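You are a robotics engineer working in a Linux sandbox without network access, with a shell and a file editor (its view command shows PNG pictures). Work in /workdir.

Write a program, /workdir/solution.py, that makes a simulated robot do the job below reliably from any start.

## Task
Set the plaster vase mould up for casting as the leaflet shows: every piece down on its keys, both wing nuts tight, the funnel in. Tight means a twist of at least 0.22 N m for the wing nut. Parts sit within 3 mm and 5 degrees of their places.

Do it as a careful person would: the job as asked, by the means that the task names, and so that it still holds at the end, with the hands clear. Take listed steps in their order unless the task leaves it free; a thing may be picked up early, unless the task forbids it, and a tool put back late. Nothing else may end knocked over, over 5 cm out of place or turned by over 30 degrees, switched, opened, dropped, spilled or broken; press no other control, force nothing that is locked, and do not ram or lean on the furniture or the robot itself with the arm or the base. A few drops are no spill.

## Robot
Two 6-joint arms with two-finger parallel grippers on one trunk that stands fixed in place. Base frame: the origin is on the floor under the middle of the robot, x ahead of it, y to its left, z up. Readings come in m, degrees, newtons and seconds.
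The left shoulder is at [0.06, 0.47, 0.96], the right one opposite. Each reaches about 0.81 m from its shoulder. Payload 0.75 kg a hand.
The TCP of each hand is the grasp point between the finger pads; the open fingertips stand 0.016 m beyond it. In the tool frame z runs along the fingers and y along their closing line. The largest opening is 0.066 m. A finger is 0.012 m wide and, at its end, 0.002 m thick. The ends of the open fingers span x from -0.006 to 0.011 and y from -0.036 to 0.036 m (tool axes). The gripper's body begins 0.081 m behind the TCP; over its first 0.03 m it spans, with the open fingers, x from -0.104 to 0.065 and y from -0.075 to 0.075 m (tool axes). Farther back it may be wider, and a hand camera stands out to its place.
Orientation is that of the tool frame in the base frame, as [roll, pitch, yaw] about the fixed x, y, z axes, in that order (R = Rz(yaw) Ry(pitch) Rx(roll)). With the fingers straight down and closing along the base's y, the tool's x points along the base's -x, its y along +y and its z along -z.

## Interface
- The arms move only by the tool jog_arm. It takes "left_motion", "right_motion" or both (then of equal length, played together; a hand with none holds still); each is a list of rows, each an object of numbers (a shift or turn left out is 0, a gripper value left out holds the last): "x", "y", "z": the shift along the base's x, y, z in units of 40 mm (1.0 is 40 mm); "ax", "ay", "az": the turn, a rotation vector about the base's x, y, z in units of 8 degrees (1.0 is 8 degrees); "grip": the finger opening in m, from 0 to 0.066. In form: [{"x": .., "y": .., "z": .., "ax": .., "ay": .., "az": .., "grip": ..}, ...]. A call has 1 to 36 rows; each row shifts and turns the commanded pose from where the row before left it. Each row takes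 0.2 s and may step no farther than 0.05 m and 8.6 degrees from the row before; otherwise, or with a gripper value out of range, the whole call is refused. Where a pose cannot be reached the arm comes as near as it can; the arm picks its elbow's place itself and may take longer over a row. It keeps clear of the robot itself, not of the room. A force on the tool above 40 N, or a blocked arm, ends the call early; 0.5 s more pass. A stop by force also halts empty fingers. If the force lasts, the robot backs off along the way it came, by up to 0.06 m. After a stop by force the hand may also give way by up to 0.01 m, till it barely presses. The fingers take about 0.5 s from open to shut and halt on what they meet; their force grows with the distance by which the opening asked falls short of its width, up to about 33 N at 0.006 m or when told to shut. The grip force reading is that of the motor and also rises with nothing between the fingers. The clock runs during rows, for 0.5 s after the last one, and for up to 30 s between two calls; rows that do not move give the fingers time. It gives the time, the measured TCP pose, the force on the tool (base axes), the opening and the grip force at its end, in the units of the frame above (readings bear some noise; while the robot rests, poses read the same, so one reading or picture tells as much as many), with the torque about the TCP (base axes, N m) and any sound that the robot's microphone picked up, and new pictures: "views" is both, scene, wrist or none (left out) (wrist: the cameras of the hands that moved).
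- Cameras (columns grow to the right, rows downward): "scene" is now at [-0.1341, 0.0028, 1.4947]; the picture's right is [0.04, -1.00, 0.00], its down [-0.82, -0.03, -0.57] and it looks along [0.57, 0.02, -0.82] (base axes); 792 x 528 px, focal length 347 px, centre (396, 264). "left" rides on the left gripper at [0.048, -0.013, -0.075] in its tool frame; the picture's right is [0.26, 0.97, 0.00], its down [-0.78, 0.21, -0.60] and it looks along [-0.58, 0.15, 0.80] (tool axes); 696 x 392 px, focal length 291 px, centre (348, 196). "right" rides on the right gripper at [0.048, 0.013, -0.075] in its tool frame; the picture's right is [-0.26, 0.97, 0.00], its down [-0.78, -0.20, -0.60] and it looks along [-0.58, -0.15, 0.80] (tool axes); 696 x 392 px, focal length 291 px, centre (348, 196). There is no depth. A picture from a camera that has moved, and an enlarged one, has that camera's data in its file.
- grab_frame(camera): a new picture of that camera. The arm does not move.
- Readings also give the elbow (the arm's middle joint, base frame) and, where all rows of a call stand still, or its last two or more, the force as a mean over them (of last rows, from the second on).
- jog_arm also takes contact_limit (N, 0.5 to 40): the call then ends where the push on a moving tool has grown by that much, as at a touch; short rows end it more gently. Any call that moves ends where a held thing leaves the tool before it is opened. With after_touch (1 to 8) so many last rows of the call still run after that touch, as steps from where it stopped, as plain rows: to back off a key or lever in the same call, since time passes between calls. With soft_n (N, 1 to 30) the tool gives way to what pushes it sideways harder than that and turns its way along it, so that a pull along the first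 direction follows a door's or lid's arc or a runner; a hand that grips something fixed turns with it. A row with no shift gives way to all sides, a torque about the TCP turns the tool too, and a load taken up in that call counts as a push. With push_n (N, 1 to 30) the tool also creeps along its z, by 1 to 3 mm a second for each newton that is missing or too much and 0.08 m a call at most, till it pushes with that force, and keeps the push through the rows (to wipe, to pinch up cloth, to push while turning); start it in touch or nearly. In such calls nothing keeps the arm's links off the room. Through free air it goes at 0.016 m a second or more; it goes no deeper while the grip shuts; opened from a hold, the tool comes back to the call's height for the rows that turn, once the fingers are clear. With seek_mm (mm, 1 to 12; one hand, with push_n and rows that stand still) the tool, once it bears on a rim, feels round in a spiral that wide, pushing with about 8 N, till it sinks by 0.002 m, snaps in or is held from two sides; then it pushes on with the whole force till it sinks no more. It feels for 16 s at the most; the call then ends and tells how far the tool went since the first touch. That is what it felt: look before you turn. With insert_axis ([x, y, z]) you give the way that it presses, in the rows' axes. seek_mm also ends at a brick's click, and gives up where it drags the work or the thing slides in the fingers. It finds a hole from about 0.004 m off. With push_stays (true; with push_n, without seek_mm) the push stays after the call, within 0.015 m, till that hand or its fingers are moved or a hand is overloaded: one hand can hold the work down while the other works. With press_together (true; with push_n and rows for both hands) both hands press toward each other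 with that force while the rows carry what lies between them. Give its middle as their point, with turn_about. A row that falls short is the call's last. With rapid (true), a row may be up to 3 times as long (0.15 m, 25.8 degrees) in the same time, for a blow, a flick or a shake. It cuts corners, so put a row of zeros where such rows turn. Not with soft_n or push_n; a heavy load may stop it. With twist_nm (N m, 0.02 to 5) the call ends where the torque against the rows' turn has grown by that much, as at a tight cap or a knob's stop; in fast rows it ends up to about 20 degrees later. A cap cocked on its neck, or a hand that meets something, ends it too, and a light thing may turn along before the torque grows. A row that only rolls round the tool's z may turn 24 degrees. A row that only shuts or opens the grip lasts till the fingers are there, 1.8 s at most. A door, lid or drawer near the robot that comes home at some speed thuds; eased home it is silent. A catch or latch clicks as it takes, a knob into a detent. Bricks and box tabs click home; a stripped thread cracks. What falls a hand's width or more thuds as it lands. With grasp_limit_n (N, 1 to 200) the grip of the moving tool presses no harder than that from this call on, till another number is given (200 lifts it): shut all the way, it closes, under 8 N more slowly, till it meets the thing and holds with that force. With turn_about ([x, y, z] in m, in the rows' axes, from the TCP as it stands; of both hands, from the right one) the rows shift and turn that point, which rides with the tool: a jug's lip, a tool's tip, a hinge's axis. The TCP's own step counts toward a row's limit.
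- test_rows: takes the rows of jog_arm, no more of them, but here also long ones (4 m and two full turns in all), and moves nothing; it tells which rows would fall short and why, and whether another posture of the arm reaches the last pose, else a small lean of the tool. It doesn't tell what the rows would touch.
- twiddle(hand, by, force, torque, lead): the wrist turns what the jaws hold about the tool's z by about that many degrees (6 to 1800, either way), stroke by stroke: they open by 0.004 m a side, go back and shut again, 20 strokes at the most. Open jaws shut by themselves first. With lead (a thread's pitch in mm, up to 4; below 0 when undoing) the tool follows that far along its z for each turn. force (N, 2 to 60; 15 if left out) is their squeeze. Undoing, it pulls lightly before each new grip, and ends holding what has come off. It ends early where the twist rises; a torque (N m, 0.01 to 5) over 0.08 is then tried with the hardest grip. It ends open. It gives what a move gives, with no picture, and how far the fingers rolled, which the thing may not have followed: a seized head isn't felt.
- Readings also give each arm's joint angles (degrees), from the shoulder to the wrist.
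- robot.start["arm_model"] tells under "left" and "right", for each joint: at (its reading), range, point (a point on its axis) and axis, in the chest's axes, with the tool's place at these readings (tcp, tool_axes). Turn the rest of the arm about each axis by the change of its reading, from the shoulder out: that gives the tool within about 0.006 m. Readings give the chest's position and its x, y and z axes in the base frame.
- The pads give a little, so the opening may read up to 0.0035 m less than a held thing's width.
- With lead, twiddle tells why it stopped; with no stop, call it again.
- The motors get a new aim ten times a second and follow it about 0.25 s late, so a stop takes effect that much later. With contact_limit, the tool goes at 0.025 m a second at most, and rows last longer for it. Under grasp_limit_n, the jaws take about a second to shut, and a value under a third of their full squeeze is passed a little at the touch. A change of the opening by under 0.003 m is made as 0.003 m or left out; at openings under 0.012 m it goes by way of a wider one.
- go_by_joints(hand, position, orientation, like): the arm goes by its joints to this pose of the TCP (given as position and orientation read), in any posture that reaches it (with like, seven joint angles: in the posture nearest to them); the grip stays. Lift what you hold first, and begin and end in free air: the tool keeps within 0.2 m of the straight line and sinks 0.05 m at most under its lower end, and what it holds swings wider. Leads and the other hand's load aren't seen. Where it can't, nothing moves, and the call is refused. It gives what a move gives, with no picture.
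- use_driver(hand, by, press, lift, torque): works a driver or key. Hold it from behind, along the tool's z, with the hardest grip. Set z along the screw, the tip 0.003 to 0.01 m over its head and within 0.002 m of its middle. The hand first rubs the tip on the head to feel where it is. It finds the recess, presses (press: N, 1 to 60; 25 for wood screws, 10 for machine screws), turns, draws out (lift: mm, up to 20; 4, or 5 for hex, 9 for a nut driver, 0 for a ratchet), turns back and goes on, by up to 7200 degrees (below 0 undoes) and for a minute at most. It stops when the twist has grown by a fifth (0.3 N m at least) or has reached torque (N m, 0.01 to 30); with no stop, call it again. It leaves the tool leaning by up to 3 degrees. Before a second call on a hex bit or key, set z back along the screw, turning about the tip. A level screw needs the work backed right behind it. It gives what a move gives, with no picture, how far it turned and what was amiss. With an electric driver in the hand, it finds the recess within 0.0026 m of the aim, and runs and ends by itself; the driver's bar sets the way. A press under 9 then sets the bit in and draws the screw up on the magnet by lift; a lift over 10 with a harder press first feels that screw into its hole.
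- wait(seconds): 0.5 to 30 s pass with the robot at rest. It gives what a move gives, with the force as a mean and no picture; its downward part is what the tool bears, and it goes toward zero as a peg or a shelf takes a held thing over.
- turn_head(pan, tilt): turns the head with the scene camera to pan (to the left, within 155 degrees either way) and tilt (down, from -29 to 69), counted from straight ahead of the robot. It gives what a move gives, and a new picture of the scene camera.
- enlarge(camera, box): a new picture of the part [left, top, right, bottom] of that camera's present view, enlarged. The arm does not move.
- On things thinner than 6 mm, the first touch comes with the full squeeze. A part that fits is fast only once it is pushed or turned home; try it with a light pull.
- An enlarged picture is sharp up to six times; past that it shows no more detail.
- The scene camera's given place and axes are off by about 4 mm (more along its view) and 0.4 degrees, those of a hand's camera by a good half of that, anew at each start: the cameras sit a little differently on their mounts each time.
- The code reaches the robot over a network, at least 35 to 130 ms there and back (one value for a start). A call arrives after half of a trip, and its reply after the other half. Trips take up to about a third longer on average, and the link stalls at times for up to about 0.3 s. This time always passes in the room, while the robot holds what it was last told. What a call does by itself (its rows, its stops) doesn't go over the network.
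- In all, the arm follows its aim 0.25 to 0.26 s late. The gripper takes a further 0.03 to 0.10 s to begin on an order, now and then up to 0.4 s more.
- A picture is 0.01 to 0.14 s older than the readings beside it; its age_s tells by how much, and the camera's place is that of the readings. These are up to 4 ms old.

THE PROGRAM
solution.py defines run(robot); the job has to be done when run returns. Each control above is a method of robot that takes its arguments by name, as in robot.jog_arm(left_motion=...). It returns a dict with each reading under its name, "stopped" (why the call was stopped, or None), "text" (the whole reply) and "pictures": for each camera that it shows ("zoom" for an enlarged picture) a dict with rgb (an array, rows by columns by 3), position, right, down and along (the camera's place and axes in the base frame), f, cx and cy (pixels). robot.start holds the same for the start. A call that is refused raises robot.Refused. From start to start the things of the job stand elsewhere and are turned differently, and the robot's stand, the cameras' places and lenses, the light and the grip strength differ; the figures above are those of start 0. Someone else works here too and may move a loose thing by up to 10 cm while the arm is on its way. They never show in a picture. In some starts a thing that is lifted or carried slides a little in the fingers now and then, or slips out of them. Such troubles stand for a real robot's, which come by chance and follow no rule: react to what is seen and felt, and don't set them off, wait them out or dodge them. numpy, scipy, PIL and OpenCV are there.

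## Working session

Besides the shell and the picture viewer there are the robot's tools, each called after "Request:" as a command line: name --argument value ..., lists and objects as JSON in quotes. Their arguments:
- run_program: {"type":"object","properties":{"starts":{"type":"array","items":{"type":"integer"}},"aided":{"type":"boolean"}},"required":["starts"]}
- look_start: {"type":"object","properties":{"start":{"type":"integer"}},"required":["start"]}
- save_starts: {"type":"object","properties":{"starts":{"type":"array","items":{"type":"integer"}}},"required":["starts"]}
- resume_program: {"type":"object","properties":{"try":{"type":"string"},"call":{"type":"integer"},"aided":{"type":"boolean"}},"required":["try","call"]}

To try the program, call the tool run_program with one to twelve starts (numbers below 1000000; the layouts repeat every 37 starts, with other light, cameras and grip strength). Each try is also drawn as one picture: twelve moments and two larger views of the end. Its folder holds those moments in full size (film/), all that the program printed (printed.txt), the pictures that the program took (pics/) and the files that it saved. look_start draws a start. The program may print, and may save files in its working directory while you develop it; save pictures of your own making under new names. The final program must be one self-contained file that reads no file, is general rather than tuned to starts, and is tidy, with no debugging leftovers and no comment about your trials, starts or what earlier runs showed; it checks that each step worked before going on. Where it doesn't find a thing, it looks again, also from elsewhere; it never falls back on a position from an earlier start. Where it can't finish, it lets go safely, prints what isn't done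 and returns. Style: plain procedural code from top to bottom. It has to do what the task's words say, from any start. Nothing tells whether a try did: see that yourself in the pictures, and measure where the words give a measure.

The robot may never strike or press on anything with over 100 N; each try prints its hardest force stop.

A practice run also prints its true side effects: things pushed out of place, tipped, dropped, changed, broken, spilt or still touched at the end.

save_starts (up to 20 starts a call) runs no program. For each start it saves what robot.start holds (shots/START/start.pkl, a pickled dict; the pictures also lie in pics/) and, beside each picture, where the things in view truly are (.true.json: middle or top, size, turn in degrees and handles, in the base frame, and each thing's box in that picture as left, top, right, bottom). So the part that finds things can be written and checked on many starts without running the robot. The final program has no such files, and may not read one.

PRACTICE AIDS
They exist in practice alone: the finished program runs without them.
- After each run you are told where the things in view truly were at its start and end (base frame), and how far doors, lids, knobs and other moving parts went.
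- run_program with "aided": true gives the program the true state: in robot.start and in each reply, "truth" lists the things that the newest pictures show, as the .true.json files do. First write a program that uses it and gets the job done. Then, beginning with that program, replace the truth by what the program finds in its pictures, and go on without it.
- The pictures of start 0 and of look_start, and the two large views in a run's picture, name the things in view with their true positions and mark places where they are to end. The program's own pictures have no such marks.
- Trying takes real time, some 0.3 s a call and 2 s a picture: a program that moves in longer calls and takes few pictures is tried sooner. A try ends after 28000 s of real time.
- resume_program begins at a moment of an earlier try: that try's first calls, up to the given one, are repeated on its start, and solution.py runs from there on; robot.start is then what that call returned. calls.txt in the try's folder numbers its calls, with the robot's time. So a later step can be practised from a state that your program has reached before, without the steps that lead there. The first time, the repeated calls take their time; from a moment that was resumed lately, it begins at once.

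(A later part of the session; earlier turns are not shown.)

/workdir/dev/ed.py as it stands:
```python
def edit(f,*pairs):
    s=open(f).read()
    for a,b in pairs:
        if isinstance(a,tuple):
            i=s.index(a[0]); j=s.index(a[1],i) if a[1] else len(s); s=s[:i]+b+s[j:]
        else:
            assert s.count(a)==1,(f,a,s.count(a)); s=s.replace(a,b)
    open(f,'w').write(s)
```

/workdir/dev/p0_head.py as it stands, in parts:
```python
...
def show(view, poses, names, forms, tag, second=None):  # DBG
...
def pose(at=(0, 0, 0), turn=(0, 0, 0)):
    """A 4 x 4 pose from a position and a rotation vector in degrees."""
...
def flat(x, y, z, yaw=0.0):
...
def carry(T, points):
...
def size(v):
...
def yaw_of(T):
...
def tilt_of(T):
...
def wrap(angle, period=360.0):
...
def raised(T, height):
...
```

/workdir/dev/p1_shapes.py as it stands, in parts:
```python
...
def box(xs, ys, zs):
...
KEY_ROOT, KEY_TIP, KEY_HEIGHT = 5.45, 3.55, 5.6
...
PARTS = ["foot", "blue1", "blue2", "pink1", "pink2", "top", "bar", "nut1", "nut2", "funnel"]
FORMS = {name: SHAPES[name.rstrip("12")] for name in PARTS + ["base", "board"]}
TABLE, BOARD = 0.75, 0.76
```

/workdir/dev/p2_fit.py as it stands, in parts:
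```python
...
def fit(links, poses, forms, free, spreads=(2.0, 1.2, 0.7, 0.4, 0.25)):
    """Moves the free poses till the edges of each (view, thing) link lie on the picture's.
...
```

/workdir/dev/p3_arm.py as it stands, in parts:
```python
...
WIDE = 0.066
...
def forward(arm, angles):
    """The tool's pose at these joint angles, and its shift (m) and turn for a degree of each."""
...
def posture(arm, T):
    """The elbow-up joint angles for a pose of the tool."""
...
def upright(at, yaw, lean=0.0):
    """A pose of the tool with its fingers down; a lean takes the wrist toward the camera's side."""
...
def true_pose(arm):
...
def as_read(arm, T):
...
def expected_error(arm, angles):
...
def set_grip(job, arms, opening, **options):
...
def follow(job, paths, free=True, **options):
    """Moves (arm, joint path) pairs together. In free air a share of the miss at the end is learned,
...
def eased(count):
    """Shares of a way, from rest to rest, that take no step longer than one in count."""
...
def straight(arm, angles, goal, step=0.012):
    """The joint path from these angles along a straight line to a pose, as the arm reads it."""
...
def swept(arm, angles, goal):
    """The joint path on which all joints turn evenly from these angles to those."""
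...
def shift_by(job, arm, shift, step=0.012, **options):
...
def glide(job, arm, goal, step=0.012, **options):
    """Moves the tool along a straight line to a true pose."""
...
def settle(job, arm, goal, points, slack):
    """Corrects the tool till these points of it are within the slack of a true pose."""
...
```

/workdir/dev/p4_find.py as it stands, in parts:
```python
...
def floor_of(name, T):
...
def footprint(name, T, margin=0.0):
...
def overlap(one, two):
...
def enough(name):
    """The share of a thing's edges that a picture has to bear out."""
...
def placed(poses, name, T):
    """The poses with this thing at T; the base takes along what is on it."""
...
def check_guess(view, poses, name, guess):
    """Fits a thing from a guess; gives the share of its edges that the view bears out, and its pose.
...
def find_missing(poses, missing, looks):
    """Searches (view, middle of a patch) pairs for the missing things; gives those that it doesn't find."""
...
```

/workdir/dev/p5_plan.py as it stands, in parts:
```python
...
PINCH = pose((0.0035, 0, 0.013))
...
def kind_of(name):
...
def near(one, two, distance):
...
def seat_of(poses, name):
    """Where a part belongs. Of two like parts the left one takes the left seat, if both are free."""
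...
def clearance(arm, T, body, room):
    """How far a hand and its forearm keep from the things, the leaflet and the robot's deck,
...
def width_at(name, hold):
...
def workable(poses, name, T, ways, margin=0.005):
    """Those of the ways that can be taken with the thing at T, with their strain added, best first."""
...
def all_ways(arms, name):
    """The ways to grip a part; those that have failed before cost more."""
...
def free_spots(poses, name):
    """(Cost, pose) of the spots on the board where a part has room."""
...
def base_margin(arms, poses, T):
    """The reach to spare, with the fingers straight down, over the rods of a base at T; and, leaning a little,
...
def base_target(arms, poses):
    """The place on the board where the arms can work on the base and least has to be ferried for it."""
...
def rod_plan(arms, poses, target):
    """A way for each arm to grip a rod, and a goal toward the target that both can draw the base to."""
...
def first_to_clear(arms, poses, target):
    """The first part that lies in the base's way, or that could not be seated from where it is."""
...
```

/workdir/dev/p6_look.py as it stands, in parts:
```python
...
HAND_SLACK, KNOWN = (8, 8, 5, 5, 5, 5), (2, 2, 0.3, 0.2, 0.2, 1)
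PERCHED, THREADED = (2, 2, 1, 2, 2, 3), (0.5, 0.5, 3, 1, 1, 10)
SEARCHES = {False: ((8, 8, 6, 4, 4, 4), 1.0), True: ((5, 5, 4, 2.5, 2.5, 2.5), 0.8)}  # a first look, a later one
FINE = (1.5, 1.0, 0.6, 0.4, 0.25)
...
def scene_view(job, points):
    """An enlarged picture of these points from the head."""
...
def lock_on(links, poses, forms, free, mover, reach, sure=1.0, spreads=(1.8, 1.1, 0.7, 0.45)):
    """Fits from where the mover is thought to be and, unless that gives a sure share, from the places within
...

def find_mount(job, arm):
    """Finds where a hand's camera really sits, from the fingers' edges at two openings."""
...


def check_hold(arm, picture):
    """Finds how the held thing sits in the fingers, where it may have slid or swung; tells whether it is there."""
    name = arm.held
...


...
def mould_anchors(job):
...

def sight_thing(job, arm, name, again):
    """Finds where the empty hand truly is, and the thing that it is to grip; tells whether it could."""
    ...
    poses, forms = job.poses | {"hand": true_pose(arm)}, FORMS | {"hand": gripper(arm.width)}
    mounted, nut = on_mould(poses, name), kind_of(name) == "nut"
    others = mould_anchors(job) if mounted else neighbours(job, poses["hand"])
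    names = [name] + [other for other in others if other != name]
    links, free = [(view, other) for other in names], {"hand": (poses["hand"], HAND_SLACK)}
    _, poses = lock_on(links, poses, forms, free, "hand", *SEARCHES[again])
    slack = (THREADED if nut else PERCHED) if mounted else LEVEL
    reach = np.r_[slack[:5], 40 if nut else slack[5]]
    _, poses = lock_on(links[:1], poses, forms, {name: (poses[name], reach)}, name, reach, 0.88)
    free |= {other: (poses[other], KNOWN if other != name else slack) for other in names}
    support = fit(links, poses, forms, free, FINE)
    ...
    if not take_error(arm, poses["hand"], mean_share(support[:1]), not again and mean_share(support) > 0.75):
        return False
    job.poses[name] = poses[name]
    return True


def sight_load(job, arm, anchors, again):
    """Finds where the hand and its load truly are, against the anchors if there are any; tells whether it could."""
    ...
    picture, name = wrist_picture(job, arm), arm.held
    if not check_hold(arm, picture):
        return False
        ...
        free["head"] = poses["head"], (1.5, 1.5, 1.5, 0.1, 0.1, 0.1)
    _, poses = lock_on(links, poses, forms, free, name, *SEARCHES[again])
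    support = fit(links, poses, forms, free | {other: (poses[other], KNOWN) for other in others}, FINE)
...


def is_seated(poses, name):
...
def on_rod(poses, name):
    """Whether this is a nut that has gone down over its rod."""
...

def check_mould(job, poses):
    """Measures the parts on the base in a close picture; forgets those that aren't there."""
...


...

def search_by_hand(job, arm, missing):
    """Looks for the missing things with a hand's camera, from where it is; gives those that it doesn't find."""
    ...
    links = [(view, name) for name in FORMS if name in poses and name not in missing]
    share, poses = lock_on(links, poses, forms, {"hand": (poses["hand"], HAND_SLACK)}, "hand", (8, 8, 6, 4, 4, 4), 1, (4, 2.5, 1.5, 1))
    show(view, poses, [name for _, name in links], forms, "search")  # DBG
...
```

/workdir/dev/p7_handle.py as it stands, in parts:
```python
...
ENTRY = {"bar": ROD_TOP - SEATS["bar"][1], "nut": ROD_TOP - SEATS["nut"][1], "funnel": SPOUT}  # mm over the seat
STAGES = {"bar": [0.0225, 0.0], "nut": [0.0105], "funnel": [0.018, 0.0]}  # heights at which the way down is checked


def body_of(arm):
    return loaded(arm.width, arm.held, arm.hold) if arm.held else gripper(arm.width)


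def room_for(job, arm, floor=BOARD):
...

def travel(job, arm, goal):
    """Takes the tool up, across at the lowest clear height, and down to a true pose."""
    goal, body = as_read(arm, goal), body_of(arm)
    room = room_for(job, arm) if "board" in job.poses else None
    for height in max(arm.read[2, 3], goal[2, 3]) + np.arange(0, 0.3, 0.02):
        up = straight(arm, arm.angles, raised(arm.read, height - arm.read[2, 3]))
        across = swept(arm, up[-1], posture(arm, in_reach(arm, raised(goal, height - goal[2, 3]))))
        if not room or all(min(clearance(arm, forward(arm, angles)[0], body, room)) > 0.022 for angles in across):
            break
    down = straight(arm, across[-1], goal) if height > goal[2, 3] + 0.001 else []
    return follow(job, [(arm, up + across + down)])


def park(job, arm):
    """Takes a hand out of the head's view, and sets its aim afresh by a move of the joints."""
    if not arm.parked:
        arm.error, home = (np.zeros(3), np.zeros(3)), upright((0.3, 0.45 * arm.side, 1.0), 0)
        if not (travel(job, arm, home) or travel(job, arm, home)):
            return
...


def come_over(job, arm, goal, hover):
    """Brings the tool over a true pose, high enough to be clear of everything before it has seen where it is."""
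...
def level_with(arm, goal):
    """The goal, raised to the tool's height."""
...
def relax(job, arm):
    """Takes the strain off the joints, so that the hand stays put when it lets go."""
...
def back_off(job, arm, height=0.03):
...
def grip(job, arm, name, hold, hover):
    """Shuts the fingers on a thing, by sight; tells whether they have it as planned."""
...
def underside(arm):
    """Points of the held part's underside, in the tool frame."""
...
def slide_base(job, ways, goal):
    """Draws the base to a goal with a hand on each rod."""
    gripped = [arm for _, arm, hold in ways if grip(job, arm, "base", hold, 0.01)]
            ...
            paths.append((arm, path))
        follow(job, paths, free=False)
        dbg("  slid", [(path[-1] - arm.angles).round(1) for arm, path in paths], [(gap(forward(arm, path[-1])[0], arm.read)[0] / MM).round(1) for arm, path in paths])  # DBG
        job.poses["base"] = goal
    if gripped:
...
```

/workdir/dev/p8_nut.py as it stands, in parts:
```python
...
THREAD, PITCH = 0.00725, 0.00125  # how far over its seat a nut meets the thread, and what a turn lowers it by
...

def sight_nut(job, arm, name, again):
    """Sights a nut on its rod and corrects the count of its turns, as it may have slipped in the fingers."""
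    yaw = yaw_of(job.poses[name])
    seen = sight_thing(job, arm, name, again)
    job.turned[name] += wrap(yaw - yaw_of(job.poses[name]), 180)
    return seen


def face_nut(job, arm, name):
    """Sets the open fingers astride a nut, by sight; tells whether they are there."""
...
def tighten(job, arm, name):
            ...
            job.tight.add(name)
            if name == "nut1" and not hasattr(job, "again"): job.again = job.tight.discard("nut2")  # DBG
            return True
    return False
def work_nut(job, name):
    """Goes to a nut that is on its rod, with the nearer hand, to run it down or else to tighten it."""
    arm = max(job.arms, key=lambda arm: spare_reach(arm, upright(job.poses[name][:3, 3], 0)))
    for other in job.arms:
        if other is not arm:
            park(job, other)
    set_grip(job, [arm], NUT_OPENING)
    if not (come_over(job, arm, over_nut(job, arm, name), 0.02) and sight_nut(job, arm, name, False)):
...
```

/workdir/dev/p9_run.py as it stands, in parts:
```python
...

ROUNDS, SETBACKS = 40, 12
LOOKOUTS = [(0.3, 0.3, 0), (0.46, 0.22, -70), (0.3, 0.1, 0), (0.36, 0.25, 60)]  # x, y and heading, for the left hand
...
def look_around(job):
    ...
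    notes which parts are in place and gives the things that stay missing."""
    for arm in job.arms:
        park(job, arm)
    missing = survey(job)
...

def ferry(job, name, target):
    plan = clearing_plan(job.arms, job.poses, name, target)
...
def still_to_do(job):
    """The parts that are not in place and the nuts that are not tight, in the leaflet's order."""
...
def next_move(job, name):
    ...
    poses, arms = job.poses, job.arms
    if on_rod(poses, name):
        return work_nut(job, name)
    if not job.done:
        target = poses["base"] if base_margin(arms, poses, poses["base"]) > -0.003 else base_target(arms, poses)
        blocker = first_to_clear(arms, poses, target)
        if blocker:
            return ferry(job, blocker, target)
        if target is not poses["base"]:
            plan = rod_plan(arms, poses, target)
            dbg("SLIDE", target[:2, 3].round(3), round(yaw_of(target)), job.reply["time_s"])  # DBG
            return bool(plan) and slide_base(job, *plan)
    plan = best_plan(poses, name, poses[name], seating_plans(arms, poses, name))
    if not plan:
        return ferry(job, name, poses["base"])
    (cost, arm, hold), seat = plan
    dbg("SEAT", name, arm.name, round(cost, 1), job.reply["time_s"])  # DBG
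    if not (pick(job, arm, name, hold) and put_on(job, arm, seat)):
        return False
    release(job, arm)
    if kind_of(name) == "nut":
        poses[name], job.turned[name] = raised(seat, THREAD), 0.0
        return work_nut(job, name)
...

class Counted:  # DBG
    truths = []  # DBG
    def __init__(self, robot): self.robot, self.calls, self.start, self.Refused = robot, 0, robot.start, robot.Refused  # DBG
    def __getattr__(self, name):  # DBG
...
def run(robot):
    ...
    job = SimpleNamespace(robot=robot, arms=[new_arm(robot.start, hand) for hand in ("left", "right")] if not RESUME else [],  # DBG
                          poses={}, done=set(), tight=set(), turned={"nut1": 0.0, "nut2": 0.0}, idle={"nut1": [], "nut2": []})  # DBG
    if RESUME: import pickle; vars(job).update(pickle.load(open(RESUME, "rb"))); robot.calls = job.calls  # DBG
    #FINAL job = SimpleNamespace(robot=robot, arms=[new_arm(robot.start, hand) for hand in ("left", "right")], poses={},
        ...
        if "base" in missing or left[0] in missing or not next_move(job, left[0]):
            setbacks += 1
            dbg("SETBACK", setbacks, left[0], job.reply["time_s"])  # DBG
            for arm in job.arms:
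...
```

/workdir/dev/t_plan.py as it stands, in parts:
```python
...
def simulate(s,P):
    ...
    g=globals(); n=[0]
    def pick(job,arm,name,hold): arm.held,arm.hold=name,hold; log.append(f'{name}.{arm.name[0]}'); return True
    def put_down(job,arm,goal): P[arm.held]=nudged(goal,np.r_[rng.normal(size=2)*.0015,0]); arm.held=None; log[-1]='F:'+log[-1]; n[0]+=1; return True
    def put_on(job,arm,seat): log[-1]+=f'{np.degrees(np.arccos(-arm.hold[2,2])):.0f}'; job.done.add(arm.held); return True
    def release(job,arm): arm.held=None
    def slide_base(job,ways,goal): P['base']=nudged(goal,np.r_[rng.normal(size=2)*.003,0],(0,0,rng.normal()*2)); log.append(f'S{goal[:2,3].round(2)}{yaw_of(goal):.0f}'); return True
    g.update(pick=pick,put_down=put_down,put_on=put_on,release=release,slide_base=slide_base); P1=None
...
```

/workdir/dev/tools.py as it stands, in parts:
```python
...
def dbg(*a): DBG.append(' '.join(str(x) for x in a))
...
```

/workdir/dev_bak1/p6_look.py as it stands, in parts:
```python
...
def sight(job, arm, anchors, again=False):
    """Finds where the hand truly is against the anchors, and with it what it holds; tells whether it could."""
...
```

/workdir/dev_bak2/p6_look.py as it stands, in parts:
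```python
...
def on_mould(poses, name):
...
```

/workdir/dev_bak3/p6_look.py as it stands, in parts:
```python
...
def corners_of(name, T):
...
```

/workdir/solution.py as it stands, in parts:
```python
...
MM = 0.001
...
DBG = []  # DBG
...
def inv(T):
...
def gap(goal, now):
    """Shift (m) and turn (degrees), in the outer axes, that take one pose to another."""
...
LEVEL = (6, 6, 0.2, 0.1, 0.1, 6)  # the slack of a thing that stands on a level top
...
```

```bash
cd /workdir/dev; python3 - <<'E'
from ed import edit
edit('p6_look.py',
(("SEARCHES = {","FINE = "),"HAND_REACH, ASTRAY = (8, 8, 6, 4, 4, 4), (12, 12, 12, 8, 8, 12)\n"),
("PERCHED, THREADED = (2, 2, 1, 2, 2, 3), (0.5, 0.5, 3, 1, 1, 10)","KEYED, PERCHED, THREADED = (2, 2, 0.05, 0.05, 0.05, 2), (2, 2, 1, 2, 2, 3), (0.5, 0.5, 3, 1, 1, 10)"),
("def find_mount",'''def lock_thing(view, poses, forms, name, slack, reach, sure=0.85):
    """Locks on to one thing in a view, trying a nut at all its turns; gives the share and the thing's pose."""
    results = []
    for yaw in (0, 30, -30, 60, -60, 90) if kind_of(name) == "nut" else [0]:
        guess = poses[name] @ flat(0, 0, 0, yaw)
        share, trial = lock_on([(view, name)], poses | {name: guess}, forms, {name: (guess, slack)}, name, reach, sure)
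        results.append((share, trial[name]))
        if share > sure:
            break
    return max(results, key=lambda result: result[0])


def find_mount'''),
('''def check_hold(arm, picture):''','''def holding(arm):
    return bool(arm.held) and arm.width > max(0.004, width_at(arm.held, arm.hold) - 0.014)


def check_hold(arm, picture):'''),
('''    if not check_hold(arm, picture):''','''    if not (holding(arm) and check_hold(arm, picture)):'''),
('''    _, poses = lock_on(links, poses, forms, free, "hand", *SEARCHES[again])
''','''    _, poses = lock_on(links, poses, forms, free, "hand", HAND_REACH, 0.8 if again else 1)
'''),
(("    reach = np.r_[slack[:5]","    free |= {other"),'''    poses[name] = lock_thing(view, poses, forms, name, slack, slack)[1]
'''),
("    mounted, nut = on_mould(poses, name), kind_of(name) == \"nut\"\n","    mounted = on_mould(poses, name)\n"),
("(THREADED if nut else PERCHED) if mounted else LEVEL","THREADED if on_rod(poses, name) else PERCHED if mounted else LEVEL"),
("lock_on(links, poses, forms, free, name, *SEARCHES[again])","lock_on(links, poses, forms, free, name, HAND_REACH, 0.8 if again else 1)"),
('''        return False
    job.poses[name] = poses[name]
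    return True
''','''        return False
    take_pose(job, name, poses[name])
    return True
'''),
('''def sight_thing(job''','''def take_pose(job, name, T):
    """Keeps a thing's pose as seen; that corrects a nut's count of turns, as it may have slipped in the fingers."""
    if on_rod(job.poses, name):
        job.turned[name] += wrap(yaw_of(job.poses[name]) - yaw_of(T), 180)
    job.poses[name] = T


def sight_thing(job'''),
(("def check_mould","def search_by_hand"),'''def check_mould(job):
    """Measures the parts on the base in a close picture; forgets those that aren't there."""
    view, poses = scene_view(job, corners_of("base", job.poses["base"])), dict(job.poses)
    firm = [name for name in PARTS if name in job.done and kind_of(name) != "nut"]
    links, free = [(view, name) for name in ["base"] + firm], {"head": (poses["head"], (4, 4, 4, 0.4, 0.4, 0.4))}
    fit(links, poses, FORMS, free)
    support = fit(links, poses, FORMS, free | {name: (poses[name], KEYED) for name in firm}, FINE)
    firm = [name for name, (share, count) in zip(firm, support[1:]) if share > 0.5 or count < 20]
    dbg("  firm", ' '.join(f"{n}:{s:.2f}{(gap(poses[n], seat_of(poses, n))[0][:2] / MM).round(1)}" for (_, n), (s, c) in list(zip(links, support))[1:] if s < 0.7 or n in ("top", "bar")))  # DBG
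    for name in [name for name in PARTS if on_mould(poses, name)]:
        if name not in firm:
            slack = THREADED if on_rod(poses, name) else PERCHED
            results = [lock_thing(view, poses, FORMS, name, slack, np.maximum(slack, 3))]
            for drop in (0, 0.015, 0.03) if results[0][0] < 0.7 else []:
                results.append(lock_thing(view, poses | {name: raised(poses[name], -drop)}, FORMS, name, ASTRAY, ASTRAY))
            share, poses[name] = max(results, key=lambda result: result[0] + 0.12 * (result is results[0]))
            dbg("  mould", name, round(share, 2), len(results), *((g * k).round(1) for g, k in zip(gap(poses[name], seat_of(poses, name)), (1000, 1))))  # DBG
            if share < 0.5:
                del poses[name], job.poses[name]
            if not on_rod(poses, name):
                job.done, job.tight = job.done - {name}, job.tight - {name}
        if name in poses:
            take_pose(job, name, poses[name])
    show(view, poses, ["base"] + [name for name in PARTS if on_mould(poses, name)], FORMS, "mould")  # DBG


def survey(job):
    """Finds all things anew with the head's camera, first where they were, then anywhere; gives the missing ones."""
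    poses, first, missing = job.poses, "base" not in job.poses, ["base"]
    tiles = {y: scene_view(job, box((0.25, 0.72), (y - 0.25, y + 0.25), [BOARD])) for y in (0.28, 0, -0.28)}
    looks, parts = [(tile, (0.48, y)) for y, tile in tiles.items()], sorted(PARTS, key=lambda n: -FORMS[n]["dims"][1])
    for name in [name for name in ["base"] + parts if name in poses and not on_mould(poses, name)]:
        share, T = check_guess(tiles[min(tiles, key=lambda y: abs(y - poses[name][1, 3]))], poses, name, poses[name])
        if share is None or share > enough(name):
            poses.update(placed(poses, name, T))
            missing = [other for other in missing if other != name]
        elif name != "base":
            del poses[name]
        if share is not None and share <= enough(name): dbg("  gone", name, round(share, 2))  # DBG
    missing = find_missing(poses, missing, looks)
    if not missing and any(on_mould(poses, name) for name in PARTS):
        check_mould(job)
    missing += find_missing(poses, [name for name in parts if name not in poses], looks)
    if first:
        names = [name for name in poses if name in FORMS]
        free = {name: (poses[name], (10, 10, 0.1, 0.05, 0.05, 6)) for name in names}
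        free["head"] = poses["head"], (3, 3, 8, 0.4, 0.4, 0.2)
        fit(list(itertools.product(tiles.values(), names)), poses, FORMS, free, (1.5, 1.0, 0.6, 0.4, 0.3))
    return missing


'''),
('''"hand", (8, 8, 6, 4, 4, 4), 1, (4, 2.5, 1.5, 1))''','''"hand", HAND_REACH, 1, (4, 2.5, 1.5, 1))'''),
)
edit('p7_handle.py',
(("STAGES = {","\n\n\ndef body_of"),'''ENTERED = {"bar": 0.0225, "nut": 0.0105, "funnel": 0.018}  # heights at which a part is surely over its rod or in its hole'''),
(("def travel","def park"),'''def travel(job, arm, goal):
    """Takes the tool up, across at the lowest clear height, and down to a true pose."""
    arm.error = expected_error(arm, posture(arm, goal))
    goal, body = as_read(arm, goal), body_of(arm)
    room, end = room_for(job, arm) if "board" in job.poses else None, posture(arm, goal)
    for height in max(arm.read[2, 3], goal[2, 3]) + np.arange(0, 0.3, 0.02):
        up = straight(arm, arm.angles, raised(arm.read, height - arm.read[2, 3]))
        down = straight(arm, end, raised(goal, height - goal[2, 3]))[::-1] * (height > goal[2, 3] + 0.001) + [end]
        across = swept(arm, up[-1], down[0])
        if not room or all(min(clearance(arm, forward(arm, angles)[0], body, room)) > 0.022 for angles in across):
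            break
    return follow(job, [(arm, up + across + down[1:])])


'''),
("        arm.error, home = (np.zeros(3), np.zeros(3)), upright((0.3, 0.45 * arm.side, 1.0), 0)\n","        home = upright((0.3, 0.45 * arm.side, 1.0), 0)\n"),
(("def pick(","def release"),'''def hover_for(name, hold):
    """The height over its hold at which the open fingers are just clear of a part."""
    return FORMS[name]["dims"][2] - (hold @ PINCH)[2, 3] + 0.013


def pick(job, arm, name, hold):
    """Takes a part up; tells whether it is in the hand."""
    if not grip(job, arm, name, hold, hover_for(name, hold)):
        arm.shunned.append((name, hold))
        return False
    arm.held, arm.hold = name, hold
    return back_off(job, arm) and holding(arm)


'''),
(("def put_down","def slide_base"),'''def hover_at(job, arm, T, anchors, slack=0.0012):
    """Holds the load still at a pose in free air, true to it by sight."""
    return (glide(job, arm, T @ arm.hold) and sight_load(job, arm, anchors, True)
            and settle(job, arm, T @ arm.hold, underside(arm), slack))


def lower_to(job, arm, T, anchors):
    """Lowers the load to a pose, with little force; gives how far over it the load stays, or None if it isn't seen."""
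    for past in (0.003, 0.006):
        glide(job, arm, raised(T @ arm.hold, -past), 0.004, free=False)
        if not sight_load(job, arm, anchors, True):
            return None
        over = carry(true_pose(arm), underside(arm))[:, 2].max() - T[2, 3]
        dbg("  lower over", round(over / MM, 1), *((g * k).round(1) for g, k in zip(gap(true_pose(arm) @ inv(arm.hold), T), (1000, 1))))  # DBG
        if not 0.002 < over < 0.0042:
            break
    return over


def put_down(job, arm, goal):
    """Stands the held part on the board: gently by sight, and by feel where that leaves a doubt."""
    name = arm.held
    if not come_over(job, arm, goal @ arm.hold, 0.012):
        return False
    sight_load(job, arm, [], False)
    if not (holding(arm) and glide(job, arm, level_with(arm, goal @ arm.hold))):
        return False
    hover_at(job, arm, raised(goal, 0.012), [], 0.003)
    over = lower_to(job, arm, goal, [])
    if not holding(arm):
        return False
    for past in (0.008, 0.016, 0.024) if over is None or over > 0.002 else []:
        glide(job, arm, raised(goal @ arm.hold, -past), 0.004, free=False)
        dbg("  put down short", (gap(true_pose(arm), goal @ arm.hold)[0] / MM).round(1))  # DBG
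        if gap(true_pose(arm), goal @ arm.hold)[0][2] + past > 0.0045:
            break
    release(job, arm)
    job.poses[name] = flat(*job.poses[name][:2, 3], goal[2, 3], yaw_of(job.poses[name]))
    return True


def let_go(job, arm):
    """After a step that went wrong: stands a held part back on the board, or notes that it has left the hand."""
    for _ in range(3):
        if not holding(arm):
            break
        name, ways = arm.held, [(0, arm, arm.hold)]
        goal = job.poses[name]
        if on_mould(job.poses, name) or tilt_of(goal) > 10 or not workable(job.poses, name, goal, ways, 0.002):
            spots = sorted(free_spots(job.poses, name), key=lambda spot: spot[0])
            goal = next((T for _, T in spots if workable(job.poses, name, T, ways, 0.002)), spots[0][1])
        dbg("PUT BACK", name, job.reply["time_s"])  # DBG
        put_down(job, arm, goal)
    if holding(arm):
        shift_by(job, arm, (0, 0, BOARD - 0.005 - floor_of(arm.held, true_pose(arm) @ inv(arm.hold))), free=False)
        release(job, arm)
    if arm.held:
        name, last, arm.held = arm.held, true_pose(arm) @ inv(arm.hold), None
        dbg("LOST", name, last[:3, 3], arm.width, job.reply["time_s"])  # DBG
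        if overlap(footprint(name, last), footprint("base", job.poses["base"], -0.02)):
            job.poses[name] = raised(last, min(0.0, seat_of(job.poses, name)[2, 3] + 0.03 - last[2, 3]))
        set_grip(job, [arm], WIDE)


def put_on(job, arm, seat):
    """Lowers the held part on to its keys, or over the rods, or into its hole. A second half comes down
    well aside of the first and then moves in."""
    name, kind, anchors = arm.held, kind_of(arm.held), mould_anchors(job)
    beside = kind in ("blue", "pink") and kind in map(kind_of, job.done)
    goal, aside = (seat @ pose((shift * beside, 0, 0)) for shift in (0.001, 0.007))
    height = ENTRY.get(kind, KEY_HEIGHT) * MM + 0.006
    if not (come_over(job, arm, aside @ arm.hold, FORMS[name]["dims"][2] if beside else height)
            and sight_load(job, arm, anchors, False)):
        return False
    if beside and not (glide(job, arm, level_with(arm, aside @ arm.hold))
                       and hover_at(job, arm, raised(aside, height), anchors, 0.003)):
        return False
    for _ in range(5):
        if not (workable(job.poses, name, goal, [(0, arm, arm.hold)], 0.001)
                and glide(job, arm, level_with(arm, goal @ arm.hold))):
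            return False
        if hover_at(job, arm, raised(goal, height), anchors):
            over = lower_to(job, arm, raised(goal, ENTERED.get(kind, 0.0)), anchors)
            if over is not None and over <= 0.002:
                if kind in ("bar", "funnel"):
                    lower_to(job, arm, goal, anchors)
                return holding(arm)
        back_off(job, arm, max(0.0, goal[2, 3] + height - carry(true_pose(arm), underside(arm))[:, 2].min()))
        if not sight_load(job, arm, anchors, True):
            return False
    return False


def line_up(job):
    """Draws the loose bar against the rods, to the side where the top sits, so that the funnel passes both holes."""
    poses = job.poses
    for _, arm, hold in workable(poses, "bar", poses["bar"], all_ways(job.arms, "bar"))[:1]:
        toward = (poses["top"] - poses["base"])[:2, 3]
        dbg("LINE UP", arm.name, (toward / MM).round(1), ((poses["bar"] - poses["base"])[:2, 3] / MM).round(1), job.reply["time_s"])  # DBG
        if grip(job, arm, "bar", hold, hover_for("bar", hold)):
            shift_by(job, arm, (*0.004 * toward / size(toward), 0.001), 0.002, free=False)
            relax(job, arm)
            set_grip(job, [arm], WIDE)
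            return back_off(job, arm)
    return False


'''),
(("        follow(job, paths, free=False)\n","        job.poses[\"base\"] = goal"),'''        ends = [path[-1] for _, path in paths]
        for _ in range(3):
            ran = follow(job, paths, free=False)
            lags = [(end - arm.angles) * np.eye(6)[0] for arm, end in zip(gripped, ends)]
            dbg("  slid", [(end - arm.angles).round(1).tolist() for arm, end in zip(gripped, ends)])  # DBG
            if not ran or np.abs(lags).max() < 0.4:
                break
            paths = [(arm, list(path[-1] + np.outer(eased(4), lag.clip(-2.5, 2.5))))
                     for (arm, path), lag in zip(paths, lags)]
        follow(job, [(arm, [arm.angles]) for arm in gripped], free=False)
'''),
('''    """Draws the base to a goal with a hand on each rod."""''','''    """Draws the base to a goal with a hand on each rod. The shoulders give way, so they are led by their lag."""'''),
)
edit('p8_nut.py',
(("def sight_nut","def face_nut"),'''def sight_nut(job, arm, name, again):
    return sight_thing(job, arm, name, again) and on_rod(job.poses, name)


'''),
("""            if name == "nut1" and not hasattr(job, "again"): job.again = job.tight.discard("nut2")  # DBG\n""",""),
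("""    for other in job.arms:
        if other is not arm:
            park(job, other)
""",""),
)
edit('p9_run.py',
("ROUNDS, SETBACKS = 40, 12","ROUNDS, SETBACKS = 50, 14"),
(("    for arm in job.arms:\n        for x, y, heading","def ferry"),'''    wanted = [name for name in missing if name not in job.sought or name in ["base"] + still_to_do(job)[:1]]
    for arm in job.arms:
        for x, y, heading in LOOKOUTS:
            if set(wanted) & set(missing) and travel(job, arm, upright((x, y * arm.side, 0.99), heading * arm.side)):
                missing = search_by_hand(job, arm, missing)
        park(job, arm)
    job.sought = missing
    for name in PARTS:
        if kind_of(name) != "nut" and "base" not in missing and is_seated(job.poses, name):
            job.poses[name] = flat(*job.poses[name][:2, 3], seat_of(job.poses, name)[2, 3], yaw_of(job.poses[name]))
            job.done.add(name)
    return missing


'''),
(("    if on_rod(poses, name):\n        return work_nut","    plan = best_plan"),'''    if on_rod(poses, name):
        if name in job.done and not job.tight and job.line_ups < 3 and not near(raised(poses["top"], 0.016), poses["bar"], 0.0012):
            job.line_ups += 1
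            return line_up(job)
        return work_nut(job, name)
    if not job.done:
        if base_margin(arms, poses, poses["base"]) > -0.003:
            job.target = poses["base"]
        elif job.target is None:
            job.target = base_target(arms, poses)
        blocker = first_to_clear(arms, poses, job.target)
        if blocker:
            return ferry(job, blocker, job.target)
        if job.target is not poses["base"]:
            plan = rod_plan(arms, poses, job.target)
            dbg("SLIDE", job.target[:2, 3].round(3), round(yaw_of(job.target)), plan and (plan[1][:2, 3].round(3), round(yaw_of(plan[1]))), job.reply["time_s"])  # DBG
            return bool(plan) and slide_base(job, *plan)
'''),
(("    if kind_of(name) == \"nut\":\n        poses[name], job","\n\nclass Counted"),'''    poses[name], job.turned[name] = raised(seat, THREAD * (kind_of(name) == "nut")), 0.0
    return True
'''),
("""            setbacks += 1
""","""            setbacks, job.target = setbacks + 1, None
"""),
("""idle={"nut1": [], "nut2": []})  # DBG""","""idle={"nut1": [], "nut2": []}, target=None, sought=[], line_ups=0)  # DBG"""),
("""turned={"nut1": 0.0, "nut2": 0.0}, idle={"nut1": [], "nut2": []})
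    note""","""turned={"nut1": 0.0, "nut2": 0.0}, idle={"nut1": [], "nut2": []},
    #FINAL                       target=None, sought=[], line_ups=0)
    note"""),
)
E
(timeout 550 python3 t_plan.py 0 1 2 3 4 5 & timeout 550 python3 t_plan.py 6 7 8 9 10 11; wait) 2>&1 | cut -c1-260
```

```text
6 ok 22 s 1 ferries F:nut2.l S[0.43 0.12]-110 foot.l10 blue1.l10 blue2.l0 pink1.l0 pink2.l0 top.r30 bar.r30 nut1.r20 nut2.l10 funnel.l10
0 ok 27 s 2 ferries F:bar.l F:funnel.r S[0.4  0.04]-90 foot.l10 blue1.l0 blue2.l0 pink1.l0 pink2.l0 top.r20 bar.l0 nut1.r30 nut2.r20 funnel.r20
1 ok 22 s 1 ferries F:bar.r S[0.4  0.04]-90 foot.l10 blue1.l0 blue2.l0 pink1.l0 pink2.l0 top.r20 bar.r20 nut1.r30 nut2.r0 funnel.r30
7 ok 30 s 2 ferries F:bar.r F:pink1.l S[ 0.37 -0.02]-90 foot.l10 blue1.l10 blue2.l0 pink1.l10 pink2.l0 top.r0 bar.r0 nut1.r10 nut2.r20 funnel.r0
2 ok 23 s 1 ferries F:bar.l S[0.4  0.01]-90 foot.l10 blue1.l10 blue2.l0 pink1.l10 pink2.l0 top.r20 bar.l10 nut1.r0 nut2.r30 funnel.r10
8 ok 26 s 2 ferries F:bar.l F:pink1.l S[0.4 0. ]96 foot.l10 blue1.l10 blue2.l0 pink1.l10 pink2.l0 top.r10 bar.l10 nut1.r20 nut2.r0 funnel.r10
3 ok 30 s 2 ferries F:blue1.l F:bar.r S[0.39 0.02]15 S[0.39 0.02]45 foot.l10 blue1.l0 blue2.l0 pink1.l0 pink2.l0 top.r10 bar.r10 nut1.r40 nut2.r10 funnel.r10
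9 ok 29 s 2 ferries F:bar.r F:pink1.l S[ 0.34 -0.04]-90 foot.l10 blue1.l10 blue2.l0 pink1.l0 pink2.l20 top.r0 bar.r0 nut1.r0 nut2.r20 funnel.r0
4 ok 22 s 1 ferries F:bar.l S[0.43 0.02]-90 foot.l10 blue1.l10 blue2.l0 pink1.l10 pink2.l0 top.r30 bar.l10 nut1.r40 nut2.r0 funnel.l10
10 ok 23 s 1 ferries F:bar.l S[0.43 0.02]-90 foot.l10 blue1.l10 blue2.l0 pink1.l10 pink2.l0 top.r20 bar.l10 nut1.l10 nut2.r0 funnel.r20
5 ok 24 s 0 ferries S[0.41 0.09]-110 foot.l10 blue1.l10 blue2.l0 pink1.l0 pink2.l0 top.r20 bar.l20 nut1.r10 nut2.l30 funnel.r30
11 ok 26 s 2 ferries F:bar.l F:nut1.r S[0.4  0.11]-90 foot.l10 blue1.l0 blue2.l0 pink1.l0 pink2.l0 top.r30 bar.l0 nut1.l0 nut2.r20 funnel.r30
```

```bash
cd /workdir; ls; ls dev; wc -l dev/p*.py
```

```text
dev
dev_bak1
dev_bak2
dev_bak3
pics
runs
shots
solution.py
start0
b.py
basic.py
build.py
ed.py
ev.sh
o.py
p0_head.py
p1_shapes.py
p2_fit.py
p3_arm.py
p4_find.py
p5_plan.py
p6_look.py
p7_handle.py
p8_nut.py
p9_run.py
parfit.py
r_sight.py
seg.sh
sheet.py
t_id.py
t_id2.py
t_plan.py
t_sight.py
tools.py
v.sh
x_data.py
x_err.py
x_id.py
x_nut.py
   85 dev/p0_head.py
  146 dev/p1_shapes.py
  259 dev/p2_fit.py
  235 dev/p3_arm.py
  139 dev/p4_find.py
  270 dev/p5_plan.py
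  262 dev/p6_look.py
  264 dev/p7_handle.py
  110 dev/p8_nut.py
  141 dev/p9_run.py
   31 dev/parfit.py
 1942 total
```

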